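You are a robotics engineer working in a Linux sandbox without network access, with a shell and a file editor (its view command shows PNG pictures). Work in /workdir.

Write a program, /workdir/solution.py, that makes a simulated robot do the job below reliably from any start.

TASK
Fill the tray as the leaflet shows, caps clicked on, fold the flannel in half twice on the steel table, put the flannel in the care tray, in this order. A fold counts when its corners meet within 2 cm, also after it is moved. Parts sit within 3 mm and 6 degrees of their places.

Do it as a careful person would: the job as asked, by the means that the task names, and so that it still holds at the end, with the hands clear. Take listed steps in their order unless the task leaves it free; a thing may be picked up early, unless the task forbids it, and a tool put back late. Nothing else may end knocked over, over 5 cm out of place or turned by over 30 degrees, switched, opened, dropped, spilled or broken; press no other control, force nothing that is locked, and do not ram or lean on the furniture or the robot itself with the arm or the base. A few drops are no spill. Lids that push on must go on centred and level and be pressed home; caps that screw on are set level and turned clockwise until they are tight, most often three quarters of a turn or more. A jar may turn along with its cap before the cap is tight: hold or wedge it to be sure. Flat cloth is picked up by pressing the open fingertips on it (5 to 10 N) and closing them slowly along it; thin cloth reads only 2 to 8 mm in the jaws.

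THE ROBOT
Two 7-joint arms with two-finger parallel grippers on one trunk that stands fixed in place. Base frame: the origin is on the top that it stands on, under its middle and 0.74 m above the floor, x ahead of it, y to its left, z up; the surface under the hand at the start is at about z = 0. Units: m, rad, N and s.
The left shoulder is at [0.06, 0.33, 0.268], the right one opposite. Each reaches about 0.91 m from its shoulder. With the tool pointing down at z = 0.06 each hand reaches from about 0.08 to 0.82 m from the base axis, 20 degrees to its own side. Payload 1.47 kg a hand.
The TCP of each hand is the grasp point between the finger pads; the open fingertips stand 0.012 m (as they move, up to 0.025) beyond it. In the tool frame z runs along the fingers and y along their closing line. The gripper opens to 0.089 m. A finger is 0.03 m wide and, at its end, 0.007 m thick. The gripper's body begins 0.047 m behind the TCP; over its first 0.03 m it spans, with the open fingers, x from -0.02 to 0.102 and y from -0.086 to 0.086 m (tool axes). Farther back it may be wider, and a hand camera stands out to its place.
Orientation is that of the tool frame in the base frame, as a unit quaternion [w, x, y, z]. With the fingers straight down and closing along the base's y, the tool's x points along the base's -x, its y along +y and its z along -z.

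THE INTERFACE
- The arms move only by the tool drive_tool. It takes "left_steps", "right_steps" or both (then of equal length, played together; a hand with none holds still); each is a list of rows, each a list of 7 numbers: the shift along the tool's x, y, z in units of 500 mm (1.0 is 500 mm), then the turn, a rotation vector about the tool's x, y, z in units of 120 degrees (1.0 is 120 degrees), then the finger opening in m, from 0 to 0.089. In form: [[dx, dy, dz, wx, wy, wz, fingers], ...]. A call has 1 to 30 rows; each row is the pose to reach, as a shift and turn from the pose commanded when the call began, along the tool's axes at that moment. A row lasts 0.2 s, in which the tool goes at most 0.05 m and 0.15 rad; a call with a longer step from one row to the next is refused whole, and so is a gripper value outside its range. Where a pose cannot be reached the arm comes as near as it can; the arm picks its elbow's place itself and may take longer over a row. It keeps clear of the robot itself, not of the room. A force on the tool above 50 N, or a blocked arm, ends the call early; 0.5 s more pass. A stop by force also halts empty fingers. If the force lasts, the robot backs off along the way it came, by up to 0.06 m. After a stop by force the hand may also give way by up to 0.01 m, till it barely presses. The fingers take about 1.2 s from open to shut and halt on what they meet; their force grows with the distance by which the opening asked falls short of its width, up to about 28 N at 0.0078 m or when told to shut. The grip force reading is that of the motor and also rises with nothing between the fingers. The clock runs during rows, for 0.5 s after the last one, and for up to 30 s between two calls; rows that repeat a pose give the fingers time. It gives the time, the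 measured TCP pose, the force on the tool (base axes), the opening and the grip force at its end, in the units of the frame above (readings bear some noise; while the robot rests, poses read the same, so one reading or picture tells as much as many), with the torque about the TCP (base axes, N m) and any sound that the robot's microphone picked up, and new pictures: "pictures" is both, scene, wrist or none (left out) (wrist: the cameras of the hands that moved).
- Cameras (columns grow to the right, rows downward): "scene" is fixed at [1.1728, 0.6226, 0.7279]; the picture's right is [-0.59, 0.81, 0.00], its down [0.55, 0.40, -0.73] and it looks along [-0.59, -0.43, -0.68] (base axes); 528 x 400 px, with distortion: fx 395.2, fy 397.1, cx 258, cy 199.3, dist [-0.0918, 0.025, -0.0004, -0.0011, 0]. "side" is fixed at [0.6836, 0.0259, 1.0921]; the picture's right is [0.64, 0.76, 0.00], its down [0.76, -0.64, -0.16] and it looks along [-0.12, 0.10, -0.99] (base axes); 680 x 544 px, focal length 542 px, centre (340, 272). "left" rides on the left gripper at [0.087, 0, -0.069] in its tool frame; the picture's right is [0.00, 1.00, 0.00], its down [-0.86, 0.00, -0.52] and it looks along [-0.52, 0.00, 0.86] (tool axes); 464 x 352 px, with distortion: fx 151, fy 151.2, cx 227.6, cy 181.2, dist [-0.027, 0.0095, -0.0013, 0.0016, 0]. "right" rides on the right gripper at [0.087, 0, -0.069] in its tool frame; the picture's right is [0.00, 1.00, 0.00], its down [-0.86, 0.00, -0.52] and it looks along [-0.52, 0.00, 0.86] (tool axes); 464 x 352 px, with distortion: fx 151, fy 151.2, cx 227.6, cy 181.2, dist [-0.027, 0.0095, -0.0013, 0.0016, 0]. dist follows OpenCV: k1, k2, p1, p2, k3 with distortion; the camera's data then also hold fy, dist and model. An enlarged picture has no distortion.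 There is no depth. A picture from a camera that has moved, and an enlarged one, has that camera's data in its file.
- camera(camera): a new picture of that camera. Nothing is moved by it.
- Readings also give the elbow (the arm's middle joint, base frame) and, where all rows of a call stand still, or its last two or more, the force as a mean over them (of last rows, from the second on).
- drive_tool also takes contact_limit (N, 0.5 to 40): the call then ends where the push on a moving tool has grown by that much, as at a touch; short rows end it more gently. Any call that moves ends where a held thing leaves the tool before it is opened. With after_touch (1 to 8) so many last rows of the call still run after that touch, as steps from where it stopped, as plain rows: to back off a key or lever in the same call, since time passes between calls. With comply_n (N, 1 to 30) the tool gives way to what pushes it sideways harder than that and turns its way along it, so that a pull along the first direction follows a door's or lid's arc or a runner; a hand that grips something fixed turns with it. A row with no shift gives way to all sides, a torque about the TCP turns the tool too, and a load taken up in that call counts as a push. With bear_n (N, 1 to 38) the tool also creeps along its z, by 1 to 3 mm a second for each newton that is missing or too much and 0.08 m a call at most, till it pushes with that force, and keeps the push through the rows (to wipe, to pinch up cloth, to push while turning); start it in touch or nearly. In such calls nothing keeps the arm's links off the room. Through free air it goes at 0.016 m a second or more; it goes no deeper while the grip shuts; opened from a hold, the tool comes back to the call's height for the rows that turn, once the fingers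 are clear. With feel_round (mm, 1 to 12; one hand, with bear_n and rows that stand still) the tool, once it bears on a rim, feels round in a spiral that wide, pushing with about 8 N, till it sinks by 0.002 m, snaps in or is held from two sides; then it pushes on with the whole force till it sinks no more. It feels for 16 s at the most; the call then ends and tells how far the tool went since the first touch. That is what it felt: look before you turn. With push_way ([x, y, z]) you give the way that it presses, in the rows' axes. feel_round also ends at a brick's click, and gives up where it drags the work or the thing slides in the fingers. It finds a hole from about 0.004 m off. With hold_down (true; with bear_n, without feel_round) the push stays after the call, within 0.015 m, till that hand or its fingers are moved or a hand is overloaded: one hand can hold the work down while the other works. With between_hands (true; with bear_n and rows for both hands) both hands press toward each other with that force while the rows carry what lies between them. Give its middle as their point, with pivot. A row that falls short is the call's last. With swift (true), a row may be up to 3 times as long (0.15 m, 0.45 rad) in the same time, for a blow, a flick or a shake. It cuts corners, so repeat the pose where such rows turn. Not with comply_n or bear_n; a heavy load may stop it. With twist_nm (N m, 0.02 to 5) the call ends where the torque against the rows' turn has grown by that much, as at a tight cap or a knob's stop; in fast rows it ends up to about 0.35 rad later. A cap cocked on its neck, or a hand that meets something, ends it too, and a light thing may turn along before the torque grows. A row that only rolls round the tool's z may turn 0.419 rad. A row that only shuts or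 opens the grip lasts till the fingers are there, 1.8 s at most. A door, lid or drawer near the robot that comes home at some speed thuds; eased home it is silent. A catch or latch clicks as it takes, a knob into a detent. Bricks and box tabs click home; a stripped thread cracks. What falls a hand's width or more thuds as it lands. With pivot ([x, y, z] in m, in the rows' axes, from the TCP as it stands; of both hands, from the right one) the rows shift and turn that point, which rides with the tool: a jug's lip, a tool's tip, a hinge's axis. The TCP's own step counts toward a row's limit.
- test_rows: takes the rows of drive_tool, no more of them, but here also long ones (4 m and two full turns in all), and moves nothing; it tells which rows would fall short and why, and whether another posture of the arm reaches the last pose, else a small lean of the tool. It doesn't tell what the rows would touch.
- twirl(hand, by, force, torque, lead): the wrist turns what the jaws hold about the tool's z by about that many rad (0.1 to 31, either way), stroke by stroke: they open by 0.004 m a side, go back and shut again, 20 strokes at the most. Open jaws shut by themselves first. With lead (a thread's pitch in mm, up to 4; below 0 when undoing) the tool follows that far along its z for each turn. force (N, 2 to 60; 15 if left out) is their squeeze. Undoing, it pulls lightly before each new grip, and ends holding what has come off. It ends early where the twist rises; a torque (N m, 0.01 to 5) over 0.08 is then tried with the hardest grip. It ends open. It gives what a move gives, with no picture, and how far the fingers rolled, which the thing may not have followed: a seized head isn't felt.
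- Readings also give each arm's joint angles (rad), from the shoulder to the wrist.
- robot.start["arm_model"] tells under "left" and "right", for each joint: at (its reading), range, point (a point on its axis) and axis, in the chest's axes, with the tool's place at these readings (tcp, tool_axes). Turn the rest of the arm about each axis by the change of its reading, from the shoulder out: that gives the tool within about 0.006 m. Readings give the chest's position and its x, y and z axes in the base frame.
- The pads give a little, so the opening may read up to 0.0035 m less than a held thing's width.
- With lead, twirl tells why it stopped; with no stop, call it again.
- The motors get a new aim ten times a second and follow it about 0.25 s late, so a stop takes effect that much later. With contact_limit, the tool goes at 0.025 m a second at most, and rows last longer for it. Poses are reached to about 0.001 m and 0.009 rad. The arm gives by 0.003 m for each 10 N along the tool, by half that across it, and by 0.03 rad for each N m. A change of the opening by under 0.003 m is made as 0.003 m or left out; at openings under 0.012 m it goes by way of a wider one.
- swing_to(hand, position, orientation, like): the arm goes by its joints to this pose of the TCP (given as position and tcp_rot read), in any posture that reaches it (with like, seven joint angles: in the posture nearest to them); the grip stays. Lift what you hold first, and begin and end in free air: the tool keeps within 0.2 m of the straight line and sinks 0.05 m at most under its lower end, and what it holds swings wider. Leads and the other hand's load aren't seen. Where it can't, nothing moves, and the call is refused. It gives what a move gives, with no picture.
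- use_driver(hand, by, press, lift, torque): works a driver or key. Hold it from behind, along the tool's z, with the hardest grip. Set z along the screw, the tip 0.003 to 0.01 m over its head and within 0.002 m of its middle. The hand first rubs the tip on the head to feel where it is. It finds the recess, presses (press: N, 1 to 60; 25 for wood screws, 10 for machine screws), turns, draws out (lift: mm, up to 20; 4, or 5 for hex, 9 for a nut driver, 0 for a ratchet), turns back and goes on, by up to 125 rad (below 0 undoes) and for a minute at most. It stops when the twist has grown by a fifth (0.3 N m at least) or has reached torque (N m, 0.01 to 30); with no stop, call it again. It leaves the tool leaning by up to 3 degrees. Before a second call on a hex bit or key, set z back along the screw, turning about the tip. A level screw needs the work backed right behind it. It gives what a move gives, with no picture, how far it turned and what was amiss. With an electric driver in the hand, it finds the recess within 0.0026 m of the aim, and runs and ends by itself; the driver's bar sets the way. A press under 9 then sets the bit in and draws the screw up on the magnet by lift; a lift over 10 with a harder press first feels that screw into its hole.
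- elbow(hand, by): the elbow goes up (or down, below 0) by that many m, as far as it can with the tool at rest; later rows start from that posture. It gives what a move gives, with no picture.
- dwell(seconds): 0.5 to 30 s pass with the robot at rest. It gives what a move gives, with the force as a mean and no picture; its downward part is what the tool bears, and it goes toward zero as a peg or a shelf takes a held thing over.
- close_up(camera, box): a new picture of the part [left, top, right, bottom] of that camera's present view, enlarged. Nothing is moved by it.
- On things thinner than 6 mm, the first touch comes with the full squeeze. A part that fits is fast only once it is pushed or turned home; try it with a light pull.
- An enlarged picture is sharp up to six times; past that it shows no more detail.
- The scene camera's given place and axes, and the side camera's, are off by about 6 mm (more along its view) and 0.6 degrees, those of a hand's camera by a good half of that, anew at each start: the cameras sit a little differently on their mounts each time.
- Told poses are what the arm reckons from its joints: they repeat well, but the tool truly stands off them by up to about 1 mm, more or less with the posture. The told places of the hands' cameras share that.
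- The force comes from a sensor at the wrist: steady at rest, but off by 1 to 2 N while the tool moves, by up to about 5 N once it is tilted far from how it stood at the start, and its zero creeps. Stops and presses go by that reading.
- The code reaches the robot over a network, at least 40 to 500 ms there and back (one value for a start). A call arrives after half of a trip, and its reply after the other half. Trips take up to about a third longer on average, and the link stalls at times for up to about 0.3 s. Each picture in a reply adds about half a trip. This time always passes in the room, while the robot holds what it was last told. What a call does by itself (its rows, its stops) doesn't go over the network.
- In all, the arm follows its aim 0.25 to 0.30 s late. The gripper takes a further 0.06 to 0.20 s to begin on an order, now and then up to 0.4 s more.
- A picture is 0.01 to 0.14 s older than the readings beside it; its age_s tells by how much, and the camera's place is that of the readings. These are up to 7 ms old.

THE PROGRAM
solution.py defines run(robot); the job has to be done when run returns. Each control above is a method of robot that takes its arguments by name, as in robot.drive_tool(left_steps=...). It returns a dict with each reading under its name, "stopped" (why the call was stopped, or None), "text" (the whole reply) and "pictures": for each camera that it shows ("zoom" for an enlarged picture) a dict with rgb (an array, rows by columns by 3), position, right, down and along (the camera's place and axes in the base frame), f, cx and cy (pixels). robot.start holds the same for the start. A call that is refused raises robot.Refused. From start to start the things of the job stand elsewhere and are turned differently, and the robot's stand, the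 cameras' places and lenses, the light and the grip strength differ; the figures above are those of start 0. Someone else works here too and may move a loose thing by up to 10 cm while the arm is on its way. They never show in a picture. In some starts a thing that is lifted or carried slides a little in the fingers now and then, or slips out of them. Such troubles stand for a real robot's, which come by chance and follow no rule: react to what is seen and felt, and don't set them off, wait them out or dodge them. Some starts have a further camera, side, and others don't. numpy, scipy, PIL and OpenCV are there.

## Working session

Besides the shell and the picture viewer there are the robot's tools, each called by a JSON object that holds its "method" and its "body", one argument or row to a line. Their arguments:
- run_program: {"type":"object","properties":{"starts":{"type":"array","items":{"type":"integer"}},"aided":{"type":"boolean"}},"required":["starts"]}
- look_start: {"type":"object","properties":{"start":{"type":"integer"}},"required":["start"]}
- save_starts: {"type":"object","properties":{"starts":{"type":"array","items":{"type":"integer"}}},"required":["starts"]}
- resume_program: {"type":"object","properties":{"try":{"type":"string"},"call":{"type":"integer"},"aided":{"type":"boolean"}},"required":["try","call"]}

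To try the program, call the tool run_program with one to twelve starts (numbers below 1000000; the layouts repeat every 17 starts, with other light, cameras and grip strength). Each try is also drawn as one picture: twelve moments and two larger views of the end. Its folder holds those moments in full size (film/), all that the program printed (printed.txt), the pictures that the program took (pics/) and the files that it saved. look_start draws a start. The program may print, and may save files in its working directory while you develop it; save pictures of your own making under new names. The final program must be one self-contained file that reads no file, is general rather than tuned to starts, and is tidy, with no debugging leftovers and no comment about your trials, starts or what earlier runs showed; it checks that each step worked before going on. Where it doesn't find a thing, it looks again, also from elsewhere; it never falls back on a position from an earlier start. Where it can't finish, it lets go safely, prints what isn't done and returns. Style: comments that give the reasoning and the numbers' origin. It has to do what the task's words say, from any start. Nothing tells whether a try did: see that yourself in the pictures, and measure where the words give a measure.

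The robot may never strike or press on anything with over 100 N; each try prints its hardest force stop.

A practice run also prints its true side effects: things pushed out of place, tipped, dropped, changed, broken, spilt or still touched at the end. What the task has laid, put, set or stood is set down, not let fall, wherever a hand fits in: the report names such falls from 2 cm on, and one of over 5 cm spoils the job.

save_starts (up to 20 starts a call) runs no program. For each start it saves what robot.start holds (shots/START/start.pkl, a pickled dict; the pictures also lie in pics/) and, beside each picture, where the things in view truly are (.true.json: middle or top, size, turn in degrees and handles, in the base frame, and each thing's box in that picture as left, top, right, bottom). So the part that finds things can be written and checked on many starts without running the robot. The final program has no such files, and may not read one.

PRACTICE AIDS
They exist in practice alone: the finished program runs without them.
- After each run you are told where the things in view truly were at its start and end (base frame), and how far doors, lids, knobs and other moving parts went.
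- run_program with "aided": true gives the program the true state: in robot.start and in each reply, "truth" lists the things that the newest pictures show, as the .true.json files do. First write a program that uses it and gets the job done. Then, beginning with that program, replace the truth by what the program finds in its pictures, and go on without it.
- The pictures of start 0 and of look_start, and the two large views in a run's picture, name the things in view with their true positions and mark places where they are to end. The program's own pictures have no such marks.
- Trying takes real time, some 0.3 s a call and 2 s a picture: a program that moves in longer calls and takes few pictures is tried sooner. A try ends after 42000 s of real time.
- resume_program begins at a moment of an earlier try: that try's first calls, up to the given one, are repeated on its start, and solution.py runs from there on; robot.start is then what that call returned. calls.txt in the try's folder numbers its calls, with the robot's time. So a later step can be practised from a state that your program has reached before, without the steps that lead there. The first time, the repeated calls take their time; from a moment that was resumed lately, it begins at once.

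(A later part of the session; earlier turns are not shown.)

```bash
cd /workdir/w; cat st.py; cat ml.py; cat src/b_arms.py src/e_pilot.py
```

```text
from d11 import *
class Rob:
    class Refused(Exception): pass
def state(run,s,n):
    S=pickle.load(open(f'/workdir/runs/{run}_start{s}/state_{n}.pkl','rb')); r=Rob(); r.start=S['start']; arms=Arms(r); arms.now=S['now']; sc=Scene()
    sc.table=Frame(*S['table']); sc.tray=Tray(*S['tray']); sc.leaflet=Leaflet(*S['leaflet']); pi=Pilot(arms,sc); sc.placed=[p for p in PARTS if str(p) in S['placed']]
    return Folder(arms,None,sc,pi,None)
class Sh:
    def __init__(s,c): s.c=c; s.middle=c.mean(0)
    def corners(s,y): return s.c
"which edges of a flannel lying at the site can be lifted, per layout"
import sys; sys.path.insert(0,'/workdir/w')
from fake import *
globals().update({k:v for k,v in G.items() if not k.startswith('__')})
np.set_printoptions(precision=0,suppress=True)
for k in range(17):
    r=Fake(k,0,0); sc=r.w; sc.table=Frame(r.edge*way(rad(135)),rad(45)); sc.placed=list(PARTS); a=Arms(r); f=Folder(a,None,sc,Pilot(a,sc),None); S=f.site()
    C=S.to_base(SQUARE*.148+[0,-.013]); I=S.yaw+rad(np.array([45,135,-135,-45])); out=[]
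    for e,name in enumerate(('near','left','far','right')):
        i,j=e,(e+1)%4
        for sense,(R,L) in ((1,(i,j)),(-1,(j,i))):
            p=f.plan_lift({'right':(C[R],I[R]),'left':(C[L],I[L])},sense)
            if p: out.append(f"{name}{sense:+d} "+str([round(np.degrees(nearest_turn(p[0][h].yaw-I[c],0,np.pi)%np.pi-np.pi/2)) for h,c in(('right',R),('left',L))]))
    g=lambda s,h:round(1e3*f.gap({x:f.drawing(x,s,h) for x in HANDS}))
    print(k,'mast v',round(-r.edge,2),'site u',sc.table.to_own(S.xy)[0].round(3),'draw gaps',g(1,SPAN),g(-1,SPAN),g(-1,.125),*out)

# ---------------------------------------------------------------- moving


class Arms:
    """The robot's controls, with poses in the base frame and the newest readings."""

    def __init__(self, robot):
        self.robot = robot
        self.now = dict(robot.start)
        self.heard = []
        self.opening = {hand: min(WIDE, robot.start[hand + "_width"]) for hand in HANDS}

    def call(self, control, **arguments):
        try:
            reply = getattr(self.robot, control)(**arguments)
        except self.robot.Refused as refusal:
            raise Refusal(refusal) from None
        self.now.update(reply)
        self.heard += reply.get("heard", "").replace(",", " ").split()
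        return reply

    def position(self, hand):
        return np.array(self.now[hand + "_position"], float)

    def axes(self, hand):
        return Rotation.from_quat(np.roll(self.now[hand + "_tcp_rot"], -1)).as_matrix()

    def joints(self, hand):
        return np.array(self.now[hand + "_joint angles"], float)

    def width(self, hand):
        return self.now[hand + "_width"]

    def pose(self, hand):
        """The present pose, with the yaw unwound as the last joint has it."""
        axes, position = self.axes(hand), self.position(hand)
        wound = azimuth(hand, position) + self.joints(hand)[6] * (1 if hand == "left" else -1)
        yaw = nearest_turn(np.arctan2(axes[0, 1], -axes[1, 1]), wound)
        pitch, roll, _ = Rotation.from_matrix(tool_axes(yaw).T @ axes).as_euler("YXZ")
        return np.array([*position, yaw, pitch, roll, self.opening[hand]])

    def rows(self, paths, step):
        """Each hand's list of poses, cut into rows along straight lines and in step."""
        rows = {hand: [self.pose(hand)] for hand in paths}
        for goals in zip(*paths.values()):
            legs = [np.nan_to_num(np.array(goal, float) - rows[hand][-1]) for hand, goal in zip(paths, goals)]
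            need = max(max(np.linalg.norm(leg[:3]) / step, np.abs(leg[3:6]).sum() / 0.14) for leg in legs)
            count = max(1, int(np.ceil(need)))
            for hand, leg in zip(paths, legs):
                rows[hand] += list(rows[hand][-1] + np.outer(np.arange(1, count + 1) / count, leg))
        return {hand: np.array(poses[1:]) for hand, poses in rows.items()}

    def move(self, paths, step=0.045, **options):
        """Take each hand through its poses.  Only a contact_limit may end that early."""
        rows = self.rows(paths, step)
        while True:
            # A call has 30 rows at most, and its turn must stay under half a circle.
            count = min(30, *(np.sum(np.cumprod(np.abs(poses[:, 3] - self.pose(hand)[3]) < 2.7))
                              for hand, poses in rows.items()))
            steps = {hand + "_steps": self.steps(hand, poses[:count]) for hand, poses in rows.items()}
            aims = {hand: poses[count - 1] for hand, poses in rows.items()}
            reply = self.call("drive_tool", **steps, **options)
            for hand, poses in rows.items():
                self.opening[hand] = aims[hand][6]
                rows[hand] = poses[count:]
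            if reply["stopped"] and "contact_limit" not in options:
                raise (Slip if "left the tool" in reply["stopped"] else Trouble)(reply["stopped"])
            if "out of reach" in reply["text"] and not self.arrived(aims):
                raise Trouble("the arm does not get there")
            if reply["stopped"] or not len(rows[hand]):
                return reply

    def arrived(self, aims):
        return all(np.linalg.norm(self.position(hand) - pose[:3]) < 0.004
                   and np.trace(self.axes(hand).T @ tool_axes(*pose[3:6])) > 1 + 2 * np.cos(0.04) for hand, pose in aims.items())

    def steps(self, hand, poses):
        """Poses as the rows of drive_tool: shifts in 0.5 m and turns in 120 degrees."""
        position, axes = self.position(hand), self.axes(hand)
        return [np.r_[(pose[:3] - position) @ axes / 0.5,
                      Rotation.from_matrix(axes.T @ tool_axes(*pose[3:6])).as_rotvec() / rad(120),
                      np.clip(pose[6], 0, WIDE)].tolist() for pose in poses]

    def to(self, hand, xy=(KEEP, KEEP), z=KEEP, yaw=KEEP, pitch=KEEP, roll=KEEP, opening=KEEP, **options):
        return self.move({hand: [[*xy[:2], z, yaw, pitch, roll, opening]]}, **options)

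    def fingers(self, hands, opening):
        for hand in hands:
            self.opening[hand] = opening
        return self.call("drive_tool", **{hand + "_steps": [[0, 0, 0, 0, 0, 0, opening]] for hand in hands})

    def links(self, hand, joints):
        """The TCP, the tool's axes and each joint's point and axis, by the robot's arm model."""
        model = self.robot.start["arm_model"][hand]
        turn, shift = np.eye(3), np.array(self.robot.start["chest position"], float)
        points, axes = np.array(model["point"]), unit(np.array(model["axis"]))
        for i, angle in enumerate(joints - model["at"]):
            own = turn @ cv2.Rodrigues(axes[i] * angle)[0]
            shift = shift + (turn - own) @ points[i]
            turn = own
            points[i], axes[i] = turn @ points[i] + shift, turn @ axes[i]
        return turn @ model["tcp"] + shift, turn @ np.array(model["tool_axes"]).T, points, axes

    def solve(self, hand, joints, pose, free=slice(None), rounds=2):
        """The joint angles for a pose, by the least change of the free joints."""
        joints = np.array(joints)
        for _ in range(rounds):
            position, turned, points, axes = self.links(hand, joints)
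            miss = np.r_[pose[:3] - position, cv2.Rodrigues(tool_axes(*pose[3:6]) @ turned.T)[0].ravel()]
            rates = np.c_[np.cross(axes, position - points), axes][free].T
            change = rates.T @ np.linalg.solve(rates @ rates.T + 1e-4 * np.eye(6), miss)
            joints[free] += change / max(1.0, np.abs(change).max() / 0.4)
        return joints

    def foresee(self, hand, joints, path):
        """The joint angles along a path: the robot, too, changes its joints as little as it can."""
        course = [joints]
        for pose in self.rows({hand: path}, 0.045)[hand]:
            course.append(self.solve(hand, course[-1], pose))
        return course

    def twisted(self, hand, pose, twist):
        """Joint angles for a pose, elbow up, with the upper arm twisted by this much."""
        toward, side = azimuth(hand, pose), 1 if hand == "left" else -1
        joints = np.array([-side * toward, 0.3, 0, 1.8, 0, 1.0, side * (pose[3] - toward)])
        for share in (0, 0.5, 1):
            joints[2] = share * twist
            joints = self.solve(hand, joints, pose, [0, 1, 3, 4, 5, 6], 8)
        return joints

    def swing(self, hand, joints):
        """Change to this posture with the tool where it is; tells whether the robot did."""
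        try:
            reply = self.call("swing_to", hand=hand, position=self.now[hand + "_position"],
                              orientation=self.now[hand + "_tcp_rot"], like=joints.tolist())
        except Refusal:
            return False
        if reply["stopped"]:
            raise Trouble(reply["stopped"])
        return True


# ---------------------------------------------------------------- getting about

TRAVEL_Z = 0.145  # the fingertips clear the tallest capped bottle by 2 cm
SWING_Z = 0.21  # a change of posture may dip the tool by 5 cm
# Where each hand is out of the other's way, and the right one out of the pictures.
ASIDE = {"left": np.array([0.58, 0.32, 0.33, rad(-30), 0, 0, WIDE]), "right": np.array([0.3, -0.56, 0.3, rad(20), 0, 0, 0.06])}
TWISTS = (-0.8, -0.4, 0.0, 0.4, 0.8)
# Balls (x, y, z, radius) that fill out the mast between the arms, and a hand in its tool frame.
MAST = np.r_[[[0, 0, 0.03, 0.05], [0, 0, 0.07, 0.045]], np.linspace([-0.01, 0, 0.11, 0.025], [-0.13, 0, 0.6, 0.025], 15)]
HAND_BALLS = np.concatenate([grid([0], [-0.04, 0.04], [0], [0.025]), grid([0], [-0.05, 0, 0.05], [-0.07, -0.12], [0.038]),
                             grid([0.075], [0], [-0.075], [0.035]), grid([0], [0], [-0.17, -0.22], [0.048])])


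class Pilot:
    """Takes a hand from place to place over the things, and minds its elbow.

    The upper arm's twist creeps with every trip of the hand.  Left alone, the
    elbow would end up in the leaflet or down on the table.
    """

    def __init__(self, arms, scene):
        self.arms, self.scene = arms, scene

    def strain(self, hand, course):
        """How awkward a run of joint angles is: 0 is easy, 1 is worth a change of posture."""
        course = np.array(course)
        strain = 4 * max(0, np.abs(course[:, 2]).max() - 0.9) + 4 * max(0, np.abs(course[:, 6]).max() - 2.85)
        strain += 4 * max(0, np.abs(course[:, 4]).max() - 1.3)
        gap = 0.03
        for joints in course[::2]:
            _, _, points, axes = self.arms.links(hand, joints)
            upper = np.outer([0, 0.2, 0.4, 0.7, 1], points[2] - SHOULDER[hand]) + SHOULDER[hand]
            # The links are 0.047 in radius; the first third of the upper arm runs 0.062 aside.
            body = np.concatenate([upper, upper[:3] - 0.062 * axes[1], np.linspace(points[3], points[4], 4)])
            gap = min(gap, body[:, 2].min() - 0.16)
            if self.scene.leaflet:
                gap = min(gap, self.scene.leaflet.distance(body).min() - 0.047)
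        return strain + (0.03 - gap) / 0.005

    def ease(self, hand, path):
        """Take the posture, here in free air, in which the path ahead is easiest."""
        arms = self.arms
        now = self.strain(hand, arms.foresee(hand, arms.joints(hand), path))
        if now < 1:
            return
        postures = [arms.twisted(hand, arms.pose(hand), twist) for twist in TWISTS]
        strains = [self.strain(hand, arms.foresee(hand, joints, path)) + 0.2 * abs(joints[2]) for joints in postures]
        for index in np.argsort(strains):
            if strains[index] > now - 0.6:
                return
            if arms.position(hand)[2] < SWING_Z - 0.01:
                arms.to(hand, z=SWING_Z)
            if arms.swing(hand, arms.twisted(hand, arms.pose(hand), TWISTS[index])):
                return

    def balls(self, hand, pose):
        """Middles and radii of balls that fill out the hand, the wrist, the forearm and the shoulder at a pose."""
        _, _, points, _ = self.arms.links(hand, self.arms.twisted(hand, pose, 0.0))
        middles = np.concatenate([pose[:3] + HAND_BALLS[:, :3] @ tool_axes(*pose[3:6]).T,
                                  np.linspace(points[3], points[4], 6), points[5:],
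                                  at_height([SHOULDER[hand]] * 4, [0.04, 0.12, 0.2, 0.28])])
        return np.c_[middles, np.r_[HAND_BALLS[:, 3], [0.05] * 8, [0.07] * 4]]

    def apart(self, poses):
        """The least gap between the two arms, and from them to the mast, at a pose for each hand."""
        left, right = (self.balls(hand, np.array(poses[hand])) for hand in HANDS)
        return min((cdist(some[:, :3], others[:, :3]) - some[:, 3:] - others[:, 3]).min()
                   for some, others in ((left, right), (left, MAST), (right, MAST)))

    def route(self, hand, pose, over):
        """Up to a height, across and down to the pose."""
        start, goal, shoulder = self.arms.pose(hand), np.array(pose, float), SHOULDER[hand][:2]
        clear = np.r_[start[:2], max(start[2], min(over, TRAVEL_Z)), start[3:]]
        start[2] = max(start[2], over, goal[2])
        goal[2] = max(over, goal[2])
        path = [start, goal]
        # Turned round with a steep pitch, the wrist would go through straight.
        if max(abs(start[4]), abs(goal[4])) > rad(35):
            path[1:1] = [np.r_[end[:4], 0, end[5:]] for end in path]
        # Close by its shoulder the arm would fold up, so the way bends round that.
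        middle = (start[:2] + goal[:2]) / 2 - shoulder
        if np.linalg.norm(middle) < 0.22:
            path.insert(len(path) // 2, np.r_[shoulder + 0.25 * unit(middle), (start + goal)[2:4] / 2, 0, 0, KEEP])
        for point in path:
            # A stretched arm can only be higher if it is drawn in.
            while np.linalg.norm(point[:2] - shoulder) > 0.55 and not reachable(hand, point[:3], tool_axes(*point[3:6])):
                point[:2] -= 0.01 * unit(point[:2] - shoulder)
        return [clear, *path, pose]

    def travel(self, hand, pose, over=TRAVEL_Z, then=(), step=0.045):
        """Go to a pose over the things; then is the path that is meant to follow."""
        self.ease(hand, self.route(hand, pose, over) + list(then))
        self.arms.move({hand: self.route(hand, pose, over)}, step)
```

```bash
cd /workdir/w; cat src/f_tray.py src/z_run.py
```

```text
# ---------------------------------------------------------------- filling the tray

WRIST_TURN = rad(160)  # the last joint turns 175 degrees each way
SQUEEZE = 0.008  # asking this much under a width gives the whole grip force
PAD = 0.015  # half a finger's width
TIGHT = -0.003  # the hand's model is this much too big
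FAR, LEANING = 0.78, rad(35)  # this far from the shoulder, a part may have to be fetched with the hand pitched farther
STEEPEST, FLATTEST = rad(-25), rad(76)  # beyond these pitches the camera or the wrist meets the table


@dataclass
class Stance:
    """A pose of the left hand at a part; the hand comes down aside of it by that vector."""
    position: np.ndarray
    yaw: float
    pitch: float
    merit: float = 0.0
    opening: float = KEEP
    room: float = 0.0
    aside: np.ndarray = field(default_factory=lambda: np.zeros(3))

    def pose(self, shift=0.0, opening=KEEP):
        return [*(self.position + shift), self.yaw, self.pitch, 0, opening]


def stances_round(point, in_tool, pitch, turns=span(WRIST_TURN, rad(5))):
    """The stances, all round, that bring a point of the tool frame to this point."""
    return [Stance(point - tool_axes(yaw, pitch) @ in_tool, yaw, pitch, -0.01 * abs(pitch))
            for yaw in azimuth("left", point) + turns]


class Filler:
    """Puts the bottles in their sockets and the caps on the bottles, with the left hand."""

    def __init__(self, arms, eyes, scene, pilot, scout):
        self.arms, self.eyes, self.scene, self.pilot, self.scout = arms, eyes, scene, pilot, scout
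        self.hold = None  # the held part, with its base and axis in the tool frame

    def fill(self):
        """Bottles first, then caps.  After a setback the others go first, which also makes room."""
        scene = self.scene
        # Working outward, the camera looks over sockets that are still empty.
        outward = way(scene.tray.yaw) @ way(azimuth("left", scene.tray.socket("white")))
        setbacks = dict.fromkeys(sorted(PARTS, key=lambda part: outward * SOCKET_X[part.colour]), 0)
        upset = False
        while setbacks:
            part = min(setbacks, key=lambda part: (part.kind, setbacks[part]))
            if setbacks[part] > 4:
                raise Trouble(f"the {part} could not be placed")
            try:
                if upset:
                    self.free_hand()
                    self.scout.sort_out(self.scout.find_tray())
                    upset = False
                self.bring(part, setbacks[part])
                del setbacks[part]
            except Trouble as trouble:
                print(f"Setback with the {part}: {trouble}")
                setbacks[part] += 1
                upset = True

    def bring(self, part, again):
        """Put a part in its place; again counts the setbacks with it, and each of them asks for more room."""
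        scene, name = self.scene, str(part)
        self.arms.heard.clear()
        if not (again and self.is_home(part)):
            if again or name not in scene.loose or not scene.loose[name].upright:
                self.scout.search(part)
            # What has fallen may need nudges, a move to a roomy place and up to two quarter turns.
            for _ in range(7):
                if again and not self.can_grasp(scene.loose[name], TIGHT + 0.002 * (again - 1)):
                    self.nudge(name)
                elif self.pick(name).upright and self.upright_pitch() < LEANING:
                    break
                else:
                    self.set_down()
                self.scout.search(part)
            else:
                raise Trouble("it will not stand up in the clear")
            self.insert(part)
            if not self.is_home(part, self.arms.pose("left")[3:5]):
                raise Trouble("it is not in its place")
        scene.loose.pop(name, None)
        scene.placed.append(part)

    def choose(self, part, stances, openings, ignore=(), mind_cloth=True):
        """The best of these stances at a part, with the best of these openings."""
        others = self.scene.others(part, *ignore)
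        foot, now = circle(part.base, part.radius)[0][::4], self.arms.pose("left")[3]
        options = []
        for stance in stances:
            axes, toward = tool_axes(stance.yaw, stance.pitch), azimuth("left", stance.position)
            yaw = nearest_turn(stance.yaw, toward)
            if abs(yaw - toward) > WRIST_TURN or not all(reachable("left", stance.position + z * UP, axes) for z in (0, 0.12)):
                continue
            screened = hidden(foot, stance.position + axes @ CAMERA_AT + 0.03 * UP, others).mean()
            for opening in openings:
                room = self.scene.room(stance.position + hand_points(opening) @ axes.T, others, mind_cloth)
                # Room counts up to 12 mm; a wide opening, a clear view and a short turn count for less.
                merit = (stance.merit + min(room, 0.012) + 0.4 * opening - 0.004 * screened
                         - 0.0005 * (abs(yaw - now) + abs(yaw - toward)))
                options.append((merit - (room < 0), replace(stance, yaw=yaw, opening=opening, room=room)))
        if not options:
            raise Trouble("its place is out of reach")
        return best(options)[1]

    def plan_grasp(self, part):
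        """How to take a part; the pads are to hold it in the way that it will be put down."""
        scene, tip = self.scene, tip_length(2 * part.radius)
        openings = 2 * (part.radius + np.array([0.011, 0.007, 0.004]))
        # A bottle is taken high enough for the fingertips to stay over the deck, a cap just over its rim.
        grip = DECK_Z - SEAT_Z + 0.009 if part.kind == "bottle" else 0.004
        stances = []
        if part.upright:
            far = np.linalg.norm(part.base[:2] - SHOULDER["left"][:2]) > FAR
            for pitch in rad([0, 10, 20, 30] + [45, 55] * bool(far)):
                # A leaning finger has a lower corner, and the part is taken toward that corner.
                on_tips = np.array([-PAD * np.sin(pitch), 0, tip - 0.004 * (pitch > LEANING)])
                stances += stances_round(part.base + (grip + 0.009 * np.sin(pitch)) * UP, on_tips, pitch)
        else:
            # Pitching the hand up turns whatever points to the camera's side upward.  Only a
            # grasp that leans the other way leaves enough pitch for a quarter turn.
            lying = part.axis[2] > -0.7
            length, depth = (part.height / 2, part.radius) if lying else (part.radius, part.height / 2)
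            yaws = heading(part.axis) + rad(np.add.outer([0, 180], [-8, 0, 8])) if lying else span(np.pi, rad(10))
            for yaw in yaws.ravel():
                forward = not lying or way(yaw) @ part.axis[:2] > 0
                for pitch in rad([-20, -15, 0, 15, 30]):
                    point = part.middle + at_height((max(grip, PAD + 0.002) - length) * forward * way(yaw),
                                                    0.0015 + PAD * abs(np.sin(pitch)) - depth)
                    skew = abs(across(way(yaw)) @ part.axis[:2])
                    stances.append(Stance(point - tip * tool_axes(yaw, pitch)[:, 2], yaw, pitch,
                                          0.015 * (forward and pitch < 0) - 0.03 * skew - 0.002 * abs(pitch)))
        on_table = part.upright and part.base[2] < 0.003
        stance = self.choose(part, stances, openings, mind_cloth=on_table)
        cloth = scene.heap.data[scene.heap.query_ball_point(part.base[:2], 0.06)]
        if stance.room < 0 and on_table and len(cloth):
            # The flannel's edge lies over it: reach in under that from the side, with the pads' edges.
            away = at_height(unit(part.base[:2] - cloth.mean(0)), 0)
            stances = [replace(stance, position=stance.position + 0.006 * away, aside=0.035 * away,
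                               merit=stance.merit + 0.005 * way(stance.yaw) @ away[:2])
                       for stance in stances if abs(way(stance.yaw) @ away[:2]) > 0.98]
            stance = self.choose(part, stances, openings[1:], mind_cloth=False)
        return stance

    def can_grasp(self, part, room):
        """Whether a grasp is within reach and has this much room."""
        with suppress(Trouble):
            return self.plan_grasp(part).room >= room
        return False

    def nudge(self, name):
        """Drag a part, with the fingertips astride it, from where they cannot get round it."""
        scene, part = self.scene, self.scene.loose[name]
        core = at_height(np.linspace(part.base, part.top, 3), max(part.middle[2], 0.02))

        def merit(shift):
            # Up to 0.66 from the shoulder, the hand gets at a lying part whichever way that points.
            beyond = np.linalg.norm((part.middle + shift - SHOULDER["left"])[:2]) - 0.66
            return sum(scene.room(core + share * shift, scene.others(part)) for share in (0.3, 0.6, 1)) - 3 * max(beyond, 0)

        shift = max(at_height(0.04 * way(span(np.pi, rad(15))), 0), key=merit)
        crown = part.middle + (part.radius if abs(part.axis[2]) < 0.7 else part.height / 2) * UP
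        stances = [replace(stance, merit=stance.merit + 0.005 * abs(way(stance.yaw) @ part.axis[:2]))
                   for pitch in rad([0, -15, 15, 30])
                   for stance in stances_round(crown, np.array([0, 0, tip_length(0)]), pitch)]
        stance = self.choose(part, stances, [part.radius], mind_cloth=False)
        if stance.room < TIGHT - 0.01:
            raise Trouble("there is no room for the hand")
        self.pilot.travel("left", stance.pose(0.015 * UP, stance.opening))
        self.sink(0.025, 3)
        self.sink(0.001, 4)
        self.arms.to("left", stance.position + shift, step=0.005, contact_limit=8)
        scene.loose[name] = part.moved((self.arms.position("left") - stance.position) * [1, 1, 0])

    def confirm(self, part, *rivals):
        """Look at the part under the hand once more, for it may have been moved."""
        view = self.eyes.close([part.base, part.top], 0.03)
        seen = self.scout.recognise([part, *rivals], [view], 0.014)
        if seen is None:
            raise Trouble("it is not as it was seen")
        self.scene.loose[str(part)] = seen
        return seen

    def pick(self, name):
        """Take a loose part, and give it as it stood or lay."""
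        arms, scene = self.arms, self.scene
        for _ in range(3):
            part = scene.loose[name]
            stance = self.plan_grasp(part)
            if stance.room < TIGHT:
                raise Trouble("there is no room for the hand")
            # The fingertips wait over the tallest loose thing.
            tallest = max(DECK_Z, *(max(other.top[2], other.base[2], 2 * other.radius) for other in scene.loose.values()))
            hover = stance.aside + max(tallest + 0.04 - stance.position[2], 0.02) * UP
            self.pilot.travel("left", stance.pose(hover, stance.opening), then=[stance.pose()])
            seen = self.confirm(part, part.flipped())
            if np.linalg.norm(seen.middle - part.middle) < 0.005 and seen.axis @ part.axis > 0:
                break
        else:
            raise Trouble("it does not keep still")
        stance.position = stance.position + seen.middle - part.middle
        arms.move({"left": [stance.pose(shift) for shift in (hover, stance.aside, 0)]}, step=0.005, contact_limit=6)
        if np.linalg.norm(arms.position("left") - stance.position) > 0.004:
            raise Trouble("the hand met something")
        part, seen = seen, self.confirm(seen)
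        shift = seen.middle - part.middle
        if abs(shift[:2] @ across(way(stance.yaw))) > 0.006:
            raise Trouble("it has moved")
        if np.linalg.norm(shift) > 0.002:
            arms.move({"left": [stance.pose(shift)]}, step=0.005, contact_limit=6)
        arms.fingers(["left"], 2 * part.radius - SQUEEZE)
        axes = arms.axes("left")
        # The pads bring the part to their middle.
        self.hold = replace(part, base=(seen.base - arms.position("left")) @ axes * [1, 0, 1],
                            axis=unit(seen.axis @ axes * [1, 0, 1]))
        del scene.loose[name]
        if not self.holding():
            raise Trouble("the fingers did not get it")
        if stance.aside.any():
            arms.move({"left": [stance.pose(stance.aside + 0.002 * UP)]}, step=0.01)
        return seen

    def holding(self):
        return self.hold is not None and abs(self.arms.width("left") - 2 * self.hold.radius) < 0.005

    def carried(self):
        axes = self.arms.axes("left")
        return replace(self.hold, base=self.arms.position("left") + axes @ self.hold.base, axis=axes @ self.hold.axis)

    def upright_pitch(self):
        """The pitch at which the held part stands upright."""
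        return np.arctan2(self.hold.axis[0], -self.hold.axis[2])

    def carry(self, stance, rise):
        """Take the held part to this height over a stance, slowly and no higher than the things on the way ask."""
        ends = [circle(end, self.hold.radius, self.hold.axis)[0][::4] for end in (self.hold.base, self.hold.top)]
        body = np.concatenate([hand_points(2 * self.hold.radius), *ends])
        arms, goal, pitch = self.arms, stance.pose(rise * UP), self.arms.pose("left")[4]
        if abs(stance.pitch - pitch) > rad(10) or max(pitch, stance.pitch) > LEANING:
            return self.pilot.travel("left", goal, TRAVEL_Z + 0.03, [stance.pose()], step=0.03)
        self.pilot.ease("left", self.pilot.route("left", goal, 0) + [stance.pose()])
        path = arms.rows({"left": self.pilot.route("left", goal, 0)}, 0.01)["left"]
        needs = []
        for pose in path:
            points = at_height(pose, 0) + body @ tool_axes(*pose[3:6]).T
            # It stays 1 cm over any cap, found or not.
            needs.append(next((z for z in np.arange(0.036 - points[:, 2].min(), 0.2, 0.01)
                               if self.scene.room(points + (z - 0.01) * UP, self.scene.others()) > 0.012), 0.2))
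        needs[0], needs[-1] = max(needs[0], arms.position("left")[2]), goal[2]
        # It rises by 1 cm for each cm of its way, and is up 3 cm early.
        ahead = np.abs(np.subtract.outer(*[np.arange(len(path))] * 2))
        path[:, 2] = np.max(needs - 0.01 * np.maximum(ahead - 3, 0), 1)
        arms.move({"left": [*path[:-1:3], path[-1], goal]}, 0.032)

    def check_hold(self, *points):
        """See how the part sits in the fingers now; it can slide and tip between the pads."""
        part, position, axes = self.carried(), self.arms.position("left"), self.arms.axes("left")
        view = self.eyes.close([part.base, part.top, *points], 0.035)
        match, seen = part.slid(view, 0.006, [self.scene.tray], axes)
        if match < 0.32:
            match, seen = best([(match, seen), part.slid(view, 0.016, [self.scene.tray], axes)])
        if match < 0.24 or not self.holding():
            raise Trouble("it is not to be seen in the fingers")
        self.hold = replace(seen, base=(seen.base - position) @ axes, axis=seen.axis @ axes)
        return view

    def sink(self, depth, force, step=0.002):
        """Straight down by up to this depth, till the push reaches the force."""
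        return self.arms.to("left", z=self.arms.position("left")[2] - depth, step=step, contact_limit=force)

    def let_go(self, opening):
        self.arms.fingers(["left"], opening)
        self.hold = None
        self.arms.to("left", z=self.arms.position("left")[2] + 0.03, step=0.015)

    def insert(self, part):
        """Bring the held part into its socket or onto its bottle's neck, and let go once it is down."""
        arms, scene = self.arms, self.scene
        bottle = Part(part.colour, "bottle")
        depth = DECK_Z - SEAT_Z if part.kind == "bottle" else bottle.height - SIZES[part.colour][3]
        # A cap that is on its neck rests 3 mm high till it is pressed.
        slack = depth / 2 if part.kind == "bottle" else 0.0048
        for attempt in range(5):
            seat = scene.seat(part)
            stances = stances_round(seat.base, self.hold.base, self.upright_pitch())
            stance = self.choose(seat, stances, [2 * part.radius + 0.01], [bottle], mind_cloth=False)
            if stance.room < TIGHT:
                raise Trouble("there is no room for the hand")
            self.carry(stance, depth + 0.02)
            view = self.check_hold(scene.tray.socket(part.colour))
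            held = self.carried()
            if not self.scout.follow_tray(view, [held]):
                self.scout.find_tray()
                continue
            if held.axis[2] < np.cos(rad(2.5)):
                continue
            # Socket and neck leave about 1 mm of play, so both ends are taken from the same picture.
            screens = [held, *scene.others(bottle)]
            mouth = (sight(view, scene.tray.ring(part.colour), screens) if part.kind == "bottle"
                     else scene.seat(bottle).sight(view, [scene.tray, *screens]))
            goal = scene.seat(part).base + fit([mouth], 0.003)[0]
            for _ in range(2):
                target = arms.position("left") + goal + (depth + 0.003) * UP - self.carried().base
                arms.to("left", target, target[2], step=0.02)
            # A firmer push takes it over the mouth's edge.  Feeling round drags the tray, and comes last.
            for force, feel in ((4, False), (10, False), (6, True))[:2 if attempt < 2 else 3]:
                if feel:
                    arms.call("drive_tool", left_steps=[[0, 0, 0, 0, 0, 0, arms.opening["left"]]] * 5, bear_n=8,
                              feel_round=3, push_way=(-UP @ arms.axes("left")).tolist())
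                self.sink(max(self.carried().base[2] - goal[2], 0) + 0.002, force)
                if self.holding() and self.carried().base[2] - goal[2] < slack:
                    return self.let_go(stance.opening)
        raise Trouble("it does not go in")

    def is_home(self, part, turn=None):
        """Whether the part is seen in its place and, if it is a cap, is or gets clicked on."""
        scene = self.scene
        seat = scene.seat(part)
        # From straight above, a ring would pass for a bottle's shoulder.
        pose = self.scout.station(seat.base[:2] + 0.09 * across(way(scene.tray.yaw)), TRAVEL_Z + 0.01)
        if turn is not None:
            pose = [*self.arms.position("left")[:2], TRAVEL_Z + 0.01, *turn, 0, KEEP]
        self.pilot.travel("left", pose)
        view = self.eyes.close(seat.middle, 0.09)
        self.scout.follow_tray(view, [seat])
        screens = [scene.tray, *scene.others(part, Part(part.colour, "bottle"))]
        match, seen = scene.seat(part).fitted([view], 0.004, screens, np.eye(3))
        top = view.sample(view.colours[part.colour if part.kind == "cap" else "white"], circle(seen.top, 0.004)[0])
        if match.mean() < 0.28 or min(seen.tint([view], screens), top.mean()) < 0.3:
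            return False
        return part.kind == "bottle" or "snap" in self.arms.heard or self.press(scene.seat(part))

    def press(self, cap):
        """Press a cap home with the shut fingertips, for between the pads it would only slide."""
        arms = self.arms
        stances = [stance for pitch in rad([0, 10, 20]) for stance in
                   stances_round(cap.top, np.array([-PAD * (pitch > 0), 0, tip_length(0)]), pitch)]
        stance = self.choose(cap, stances, [0.0], [Part(cap.colour, "bottle")], mind_cloth=False)
        arms.fingers(["left"], 0)
        self.pilot.travel("left", stance.pose(0.008 * UP))
        for force in (33, 40, 40, 0):
            self.sink(0.02, 3)
            proud = arms.position("left")[2] - stance.position[2]
            # A bare neck is 8 mm lower than a cap.  The arm gives by 12 mm under 40 N.
            if proud > -0.004 and force:
                self.sink(0.02, force)
            arms.move({"left": [stance.pose(0.008 * UP)]}, step=0.02)
            if proud < -0.004 or "snap" in arms.heard:
                return proud > -0.004
        if proud > 0.002:
            raise Trouble("it does not click")
        return True

    def set_down(self):
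        """Put the held part on a roomy spot of the table, as nearly upright as the hand can turn it."""
        arms, scene = self.arms, self.scene
        arms.to("left", z=max(arms.position("left")[2], TRAVEL_Z + 0.02), step=0.03)
        self.check_hold()
        part = self.hold
        pitches = nearest_turn(self.upright_pitch() + rad(np.array([0, -90, 90, 180])), 0)
        # A part that is let go at a lean of 8 degrees rights itself.
        pitch = next(np.clip(pitch, STEEPEST, FLATTEST) for pitch in pitches if STEEPEST < pitch < FLATTEST + rad(8))
        lean = abs(np.cos(pitch - self.upright_pitch()))
        opening = 2 * part.radius + 0.016
        # Its middle comes down to this height, or the last few mm short of it where a finger is lower.
        height = max(lean * part.height / 2 + (1 - lean) * part.radius,
                     ((part.middle - hand_points(opening)) @ tool_axes(0, pitch)[2]).max() - 0.002)
        # From the side, the wrist keeps its usual bend however far the hand is pitched.
        turns, stances = rad(np.array([-120, -100, -80, 80, 100, 120])), []
        for distance, turn in grid(np.arange(0.34, 0.7, 0.03), rad(np.arange(-70, 40, 4))):
            xy = SHOULDER["left"][:2] + distance * way(turn)
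            # To take it from any side again, the camera needs 0.12 of room.
            room = min(scene.room(at_height([xy], 0.031), scene.others()), scene.tray.distance(at_height(xy, 0.02)), 0.12)
            if scene.table.to_own(xy)[1] > 0.09 and scene.leaflet.to_own(xy)[1] < -0.08 and not scene.ground(xy) and room > 0.055:
                for stance in stances_round(at_height(xy, height + 0.003), part.middle, pitch, turns):
                    # The wrist, too, is to stay well off the leaflet, the mast and the other arm.
                    wrist = stance.position - 0.3 * tool_axes(stance.yaw, pitch)[:, 2]
                    if scene.leaflet.to_own(wrist)[1] < -0.1 and scene.table.to_own(wrist)[0] > 0.1:
                        stances.append(replace(stance, merit=0.1 * room - 0.02 * abs(distance - 0.5)))
        stance = self.choose(self.carried(), stances, [opening])
        if stance.room < TIGHT:
            raise Trouble("there is no room to put it down")
        self.carry(stance, 0.015)
        self.check_hold()
        self.sink(self.carried().middle[2] - height + 0.003, 3)
        scene.loose[str(part)] = self.carried()
        self.let_go(stance.opening)

    def free_hand(self):
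        """After a setback, put down what the hand still holds."""
        arms = self.arms
        if self.holding():
            self.set_down()
        else:
            self.let_go(min(max(arms.opening["left"], arms.width("left") + 0.01), WIDE))
        arms.to("left", z=max(arms.position("left")[2], TRAVEL_Z))
        arms.fingers(["left"], WIDE)


# ---------------------------------------------------------------- the job


def run(robot):
    arms, scene = Arms(robot), Scene()
    eyes, pilot = Eyes(arms), Pilot(arms, scene)
    scout = Scout(arms, eyes, scene, pilot)
    filler, folder = (worker(arms, eyes, scene, pilot, scout) for worker in (Filler, Folder))
    try:
        arms.move({"left": [[KEEP, KEEP, SURVEY_Z + 0.02, KEEP, KEEP, KEEP, WIDE]],
                   "right": [[KEEP, KEEP, ASIDE["right"][2], KEEP, KEEP, KEEP, KEEP]]})
        arms.move({"right": [ASIDE["right"]]})
        scout.take_stock()
        filler.fill()
        folder.fold_and_stow()
        print("Done: the tray is filled and the folded flannel lies in it.")
    except Exception as trouble:
        # Whatever ends the job early, nothing is to stay in the hands.
        undone = [f"placing the {part}" for part in PARTS if part not in scene.placed]
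        print(f"Stopped: {trouble}.  Not done: {', '.join(undone + ['folding and stowing the flannel'])}.")
        with suppress(Trouble):
            filler.free_hand() if filler.hold else folder.put_back()
        with suppress(Trouble):
            if filler.holding():
                # With no better place for it, the part is let down where it is.
                filler.sink(arms.position("left")[2], 3, 0.005)
                filler.let_go(WIDE)
```

```bash
cd /workdir/w; cat src/e_scout.py src/d_tscene.py
```

```text
# ---------------------------------------------------------------- looking about

PARTS = [Part(colour, kind) for kind in ("bottle", "cap") for colour in SOCKET_X]
FALLEN = [-UP, *at_height(way(rad(np.arange(0, 360, 20))), 0)]
SURVEY_Z = 0.357  # over the leaflet's top
# Where the camera goes for a survey (degrees and distance from the shoulder): first, and if that fails.
STATIONS = (((-50, 0.55), (-15, 0.55), (20, 0.55)), ((25, 0.4), (5, 0.7), (-20, 0.38), (-60, 0.38)))
TILES = (0, 0, 0.625, 0.625), (0.375, 0, 1, 0.625)  # the part of a picture that the gripper leaves free


def evidence(match):
    """Outline points that match speak for a pose, and those that don't against it."""
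    return np.sum(match - 0.2)


class Scout:
    """Carries the left hand's camera about and keeps the scene up to date."""

    def __init__(self, arms, eyes, scene, pilot):
        self.arms, self.eyes, self.scene, self.pilot = arms, eyes, scene, pilot
        self.shunned = []  # guesses that a close look has refuted
        self.options = []

    def station(self, xy, z, pitch=rad(18), opening=KEEP):
        """A pose at a height with the camera over a place, or as near as the arm gets."""
        yaw, shoulder = azimuth("left", xy), SHOULDER["left"][:2]
        for distance in np.arange(max(np.linalg.norm(xy - shoulder), 0.35), 0.33, -0.02):
            axes = tool_axes(yaw, pitch)
            position = at_height(shoulder + distance * way(yaw) - (axes @ CAMERA_AT)[:2], z)
            if reachable("left", position, axes):
                break
        return np.array([*position, yaw, pitch, 0, opening])

    def survey(self, stations):
        views = []
        for turn, distance in stations:
            self.pilot.travel("left", self.station(SHOULDER["left"][:2] + distance * way(rad(turn)), SURVEY_Z, opening=WIDE))
            whole = self.eyes.whole()
            views += [whole, *(self.eyes.enlarged(np.tile(whole.size, 2) * tile) for tile in TILES)]
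        return views

    def take_stock(self):
        """Find everything for the first time."""
        scene, views = self.scene, []
        for stations in STATIONS:
            views += self.survey(stations)
            scene.find_table(views[::3])
            if scene.find_leaflet(views[::3]) and scene.find_tray(views):
                break
        else:
            raise Trouble("the leaflet or the tray is not to be seen")
        self.calibrate()
        for view in views:
            view.set_mount(self.eyes.mount)
        self.sort_out(views)

    def calibrate(self):
        """Find how the camera sits on its mount: seen from all sides, the rings must stay where they are."""
        tray, seen = self.scene.tray, []
        middle = tray.socket("white")
        for z, turn in ((0.24, -90), (0.24, 30), (0.24, 150), (0.145, 90), (0.145, -30), (0.145, -150)):
            self.pilot.travel("left", [*middle[:2], z, azimuth("left", middle) + rad(turn), 0, 0, WIDE])
            view = self.eyes.close([tray.socket(colour) for colour in SOCKET_X], 0.03)
            _, rough = tray.fitted([sight(view, tray.outline())], 0.015, 0.15)
            for colour in SOCKET_X:
                shift, _, match = fit([sight(view, rough.ring(colour))], 0.003)
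                if match.sum() > 0.35 * len(rough.ring(colour)[0]):
                    seen.append((view, colour, view.project(rough.socket(colour) + shift)))
        if len(seen) < 15:
            raise Trouble("the tray's rings are not to be seen")

        def misses(guess):
            # The mount is off by about 3.5 mm and 0.35 degrees; a ring is found within 0.3 mm.
            rows = [guess[:3] / 0.0035, guess[3:6] / 0.006]
            for view, colour, where in seen:
                view.set_mount(guess[:6])
                rows.append((view.project(Tray(guess[6:8], guess[8]).socket(colour)) - where) * view.pixel(middle) / 0.0003)
            return np.concatenate(rows)

        found = least_squares(misses, np.r_[np.zeros(6), tray.xy, tray.yaw], loss="soft_l1", x_scale=0.001).x
        self.eyes.mount, self.scene.tray = found[:6], Tray(found[6:8], found[8])

    def sort_out(self, views):
        """Find the flannel and the loose parts; what doesn't clearly stand may have fallen over."""
        scene = self.scene
        scene.find_cloth(views)
        scene.loose, self.shunned = {}, []
        wanted = [part for part in PARTS if str(part) not in map(str, scene.placed)]
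        self.options = [option for part in wanted for option in scene.guesses(part, views, [UP])]
        scene.assign(self.options, 0.3, [])
        self.options += [option for part in wanted if str(part) not in scene.loose
                         for option in scene.guesses(part, views, [UP, *FALLEN])]
        scene.assign(self.options, 0.12, [])

    def find_tray(self):
        for stations in STATIONS:
            views = self.survey(stations)
            if self.scene.find_tray(views):
                return views
        raise Trouble("the tray is not to be seen")

    def follow_tray(self, view, screens=()):
        """Keep up with the tray, which creeps when it is pressed; tells whether it is still about there."""
        scene = self.scene
        screens = [*scene.others(), *screens]
        for reach in (0.007, 0.015):
            sights = [scene.seat(part).sight(view, [scene.tray, *screens]) for part in scene.placed]
            match, tray = scene.tray.fitted([sight(view, scene.tray.outline(), screens), *sights], reach, 0.2)
            # In its place it matches by 0.23 or more, elsewhere by about 0.1.
            if match > 0.2:
                scene.tray = tray
                return True
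            view = self.eyes.close(at_height(scene.tray.xy, DECK_Z), 0.18)
        return False

    def recognise(self, guesses, views, reach, freely=False):
        """A part as these close views show it near one of the guesses, on the table or freely in space; or None."""
        screens = [self.scene.tray, self.scene.heap, *self.scene.others(*guesses)]
        options = []
        for guess in guesses:
            moves = ((np.eye(3), np.linalg.svd(guess.axis[None])[2][1:]) if freely
                     else (FLAT, () if abs(guess.axis[2]) > 0.7 else [UP]))
            _, guess = guess.fitted(views, reach, screens, *moves)
            match, guess = guess.fitted(views, 0.002, screens, *moves)
            options.append((evidence(match), match.sum() / (len(match) + 5), guess))
        _, match, guess = best(options)
        tint = guess.tint(views, screens)
        # In a dim picture the colour makes up for faint edges.  This sum is over 0.34 for a true pose, under 0.3 beside it.
        return guess if match + 0.15 * tint > 0.31 and tint > 0.3 and guess.steady else None

    def inspect(self, part):
        """Look at a guess from three sides, and find how the part stands or lies there."""
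        views = []
        for turn in (-120, 0, 120):
            xy = part.middle[:2] + 0.09 * way(azimuth("left", part.middle) + rad(turn))
            pose = self.station(xy, TRAVEL_Z + 0.01, opening=WIDE)
            if self.scene.room(pose[:3] + hand_points(WIDE) @ tool_axes(*pose[3:6]).T, [], False) > 0:
                self.pilot.travel("left", pose)
                views.append(self.eyes.close(part.middle, 0.07))
        if not views:
            return None
        fits = [replace(part, axis=axis, base=part.middle - part.height / 2 * axis).fitted(
            views, 0.024, [self.scene.tray, self.scene.heap], np.eye(3), finest=0.0015) for axis in (UP, *FALLEN)]
        # A cap is about as high as it is wide, so only a fine fit tells its axis.
        guesses = [guess for _, guess in sorted(fits, key=lambda option: -evidence(option[0]))[:3]]
        found = self.recognise(guesses + [guess.flipped() for guess in guesses], views, 0.006, True)
        return found if found and found.middle[2] > min(found.radius, found.height / 2) - 0.005 else None

    def search(self, part):
        """Make sure of a part whose place is in doubt, trying one guess after the other."""
        scene = self.scene
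        for stations in (None, *STATIONS[::-1]):
            if stations:
                self.sort_out(self.survey(stations))
            for _ in range(3):
                if str(part) not in scene.loose:
                    break
                found = self.inspect(scene.loose[str(part)])
                if found:
                    scene.loose[str(part)] = found
                    return
                self.shunned.append(scene.loose.pop(str(part)))
                scene.assign(self.options, 0.12, self.shunned)
        raise Trouble("it is not to be seen")

# ---------------------------------------------------------------- finding the things

CELL = 0.004
AREA = np.stack(np.meshgrid(np.arange(-0.1, 1.1, CELL), np.arange(-0.45, 0.9, CELL), indexing="ij"), -1)


def overhead(views, image, points):
    """For each point, the mean of an image (a function of the view) over the views that show it."""
    shown = np.array([view.shows(points) for view in views])
    values = np.array([view.sample(image(view), points) for view in views])
    return (values * shown).sum(0) / np.maximum(shown.sum(0), 1)


def contrast(view, image, more, less, limit):
    """By how much the image is higher at some points than at their partners, counted up to a limit."""
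    rise = np.clip(view.sample(image, more) - view.sample(image, less), -limit, limit)
    return np.mean(rise * view.shows(more) * view.shows(less), -1)


class Heap(cKDTree):
    """The cells of the table that the flannel covers."""

    def distance(self, points):
        """The gap to it; it lies up to 0.06 high."""
        return np.maximum(self.query(points[..., :2], distance_upper_bound=0.1)[0] - CELL, points[..., 2] - 0.06)

    def holds(self, points):
        return (self.distance(points) < 0) & (points[..., 2] < 0.033)


class Scene:
    """What is known of the things on the table."""

    def __init__(self):
        self.table = self.tray = self.leaflet = self.heap = None
        self.tray_tone = None  # the tray's colour in this light, which sets it off from the flannel
        self.loose = {}  # by name, the parts that were found and are still to be placed
        self.placed = []  # the parts in the tray

    def seat(self, part):
        """The part as it is to stand in the tray."""
        shoulder = SIZES[part.colour][3] if part.kind == "cap" else 0
        return replace(part, base=self.tray.socket(part.colour, SEAT_Z + shoulder), axis=UP)

    def others(self, *parts):
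        everything = [*self.loose.values(), *map(self.seat, self.placed)]
        return [other for other in everything if str(other) not in map(str, parts)]

    def room(self, points, others, mind_cloth=True):
        """The least gap between these points and the things; level tops may come four times as close."""
        gaps = [4 * points[:, 2], self.tray.distance(points), self.leaflet.distance(points) - 0.02]
        gaps += [other.distance(points) for other in others]
        if mind_cloth:
            gaps.append(self.heap.distance(points))
        return np.min(gaps)

    def ground(self, xy):
        """The height of what a thing would lie on here."""
        low, high = self.tray.distance(np.array([[*xy, 0.0], [*xy, 0.02]]))
        return DECK_Z if high < 0 else FLOOR_Z if low < 0 else 0.0

    def find_table(self, views):
        """The table's free edge, about 45 degrees to the robot's right; the floor is yellower than the steel."""
        options = []
        warmths = [np.log((view.rgb[..., 0] + 3) / (view.rgb[..., 2] + 3)) for view in views]
        for yaw in rad(45) + span(rad(15), rad(0.5)):
            edges = np.outer(span(0.2, 0.002) - 0.4, across(way(yaw)))
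            inner, outer = (Frame(np.zeros(2), yaw).to_base(grid(np.arange(0, 0.9, 0.01), [side], [0]))
                            + at_height(edges, 0)[:, None] for side in (0.006, -0.006))
            scores = sum(contrast(view, warmth, outer, inner, 0.2) for view, warmth in zip(views, warmths))
            options.append((scores.max(), Frame(edges[scores.argmax()], yaw)))
        self.table = best(options)[1]

    def find_leaflet(self, views):
        """The leaflet is brighter than what lies round it, all along its outline."""
        places = grid(np.arange(0.1, 0.7, 0.015), np.arange(0.1, 0.8, 0.015), [0])
        options = []
        for yaw in self.table.yaw + span(rad(45), rad(3)):
            points, tangents = Leaflet(np.zeros(2), yaw).outline(0.04)
            inward = np.cross(np.cross(tangents[0], tangents[-1]), -tangents)
            inner, outer = (points + places[:, None] + depth * inward for depth in (0.011, -0.014))
            scores = sum(contrast(view, np.log(view.hsv[2] + 0.02), inner, outer, 0.4) for view in views)
            options.append((scores.max(), Leaflet(places[scores.argmax(), :2], yaw)))
        board = best(options)[1]
        match, self.leaflet = board.fitted([sight(view, board.outline(0.01)) for view in views], 0.02, 0.2)
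        return match > 0.3

    def find_tray(self, views):
        """The tray is a green square with no green round it; its outline tells which way it faces."""
        green = overhead(views, lambda view: view.colours["green"], at_height(AREA, DECK_Z / 2)).astype(np.float32)
        cells = grid(span(0.22, CELL), span(0.22, CELL))
        options = []
        for yaw in rad(np.arange(0, 90, 3)):
            out = np.abs(Frame(np.zeros(2), yaw).to_own(cells)).max(1).reshape(int(len(cells) ** 0.5), -1)
            scores = cv2.filter2D(green, -1, np.select([out < 0.128, out < 0.155], [1.0, -1.5]))
            options.append((scores.max(), Tray(AREA.reshape(-1, 2)[scores.argmax()], yaw)))
        square = best(options)[1]
        trays = [replace(square, yaw=square.yaw + rad(turn)) for turn in (0, 90, 180, 270)]
        match, tray = best(tray.fitted([sight(view, tray.outline()) for view in views], 0.03, 0.15) for tray in trays)
        if match > 0.22:
            self.tray = tray
        return match > 0.22

    def find_cloth(self, views):
        if self.tray_tone is None:
            floor = self.tray.to_base(grid(span(0.08, 0.01), span(0.08, 0.01), [FLOOR_Z]))
            self.tray_tone = np.median(overhead(views, lambda view: view.tones[1], floor))
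        teal = largest_patch(overhead(views, lambda view: view.cloth(self.tray_tone), at_height(AREA, 0.02)) > 0.4, 5)
        self.heap = Heap(AREA[teal])

    def spots(self, part, views):
        """The likeliest places for a part: blobs of its colour on the table, clear of the leaflet."""
        colour = overhead(views, lambda view: view.colours[part.colour], at_height(AREA, min(part.height / 2, 0.02)))
        blobs = gaussian_filter(colour, 0.008 / CELL) - gaussian_filter(colour, 0.025 / CELL)
        x, y = np.moveaxis(self.leaflet.to_own(AREA), -1, 0)
        # The table is 0.75 deep, and ends 1.05 beyond the mast.
        free = ((np.abs(x) > Leaflet.HALF) | (y < 0)) & (np.abs(self.table.to_own(AREA) - [0.52, 0.36]) < [0.5, 0.36]).all(-1)
        free &= np.abs(np.linalg.norm(AREA - SHOULDER["left"][:2], axis=-1) - 0.52) < 0.34
        peaks = free & (blobs == maximum_filter(blobs, 5)) & (blobs > 0.01)
        return AREA[peaks][np.argsort(-blobs[peaks])[:16 if part.colour == "white" else 5]]

    def guesses(self, part, views, axes):
        """(sureness, part) for each way that it might stand or lie at its likely places."""
        options = []
        for xy in self.spots(part, views):
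            # Only what has fallen can be in the tray without having been placed.
            if len(axes) == 1 and self.ground(xy):
                continue
            for axis in axes:
                middle = at_height(xy, self.ground(xy) + (part.height / 2 if axis[2] else part.radius))
                guess = replace(part, axis=axis, base=middle - part.height / 2 * axis)
                if not guess.steady:
                    continue
                match, guess = guess.fitted(views, 0.018, finest=0.002)
                # A few outline points match by chance, so 40 misses are counted in.
                sureness = match.sum() / (len(match) + 40)
                options.append((sureness * min(1.0, guess.tint(views) / 0.45) if sureness > 0.1 else 0.0, guess))
        return options

    def assign(self, options, least, shunned):
        """Take the surest guesses first, for the parts not yet found, where nothing else is."""
        for sureness, guess in sorted(options, key=lambda option: -option[0]):
            taken = self.others() + [wrong for wrong in shunned if str(wrong) == str(guess)]
            if sureness > least and str(guess) not in map(str, self.others()) and not any(map(guess.overlaps, taken)):
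                self.loose[str(guess)] = guess
```

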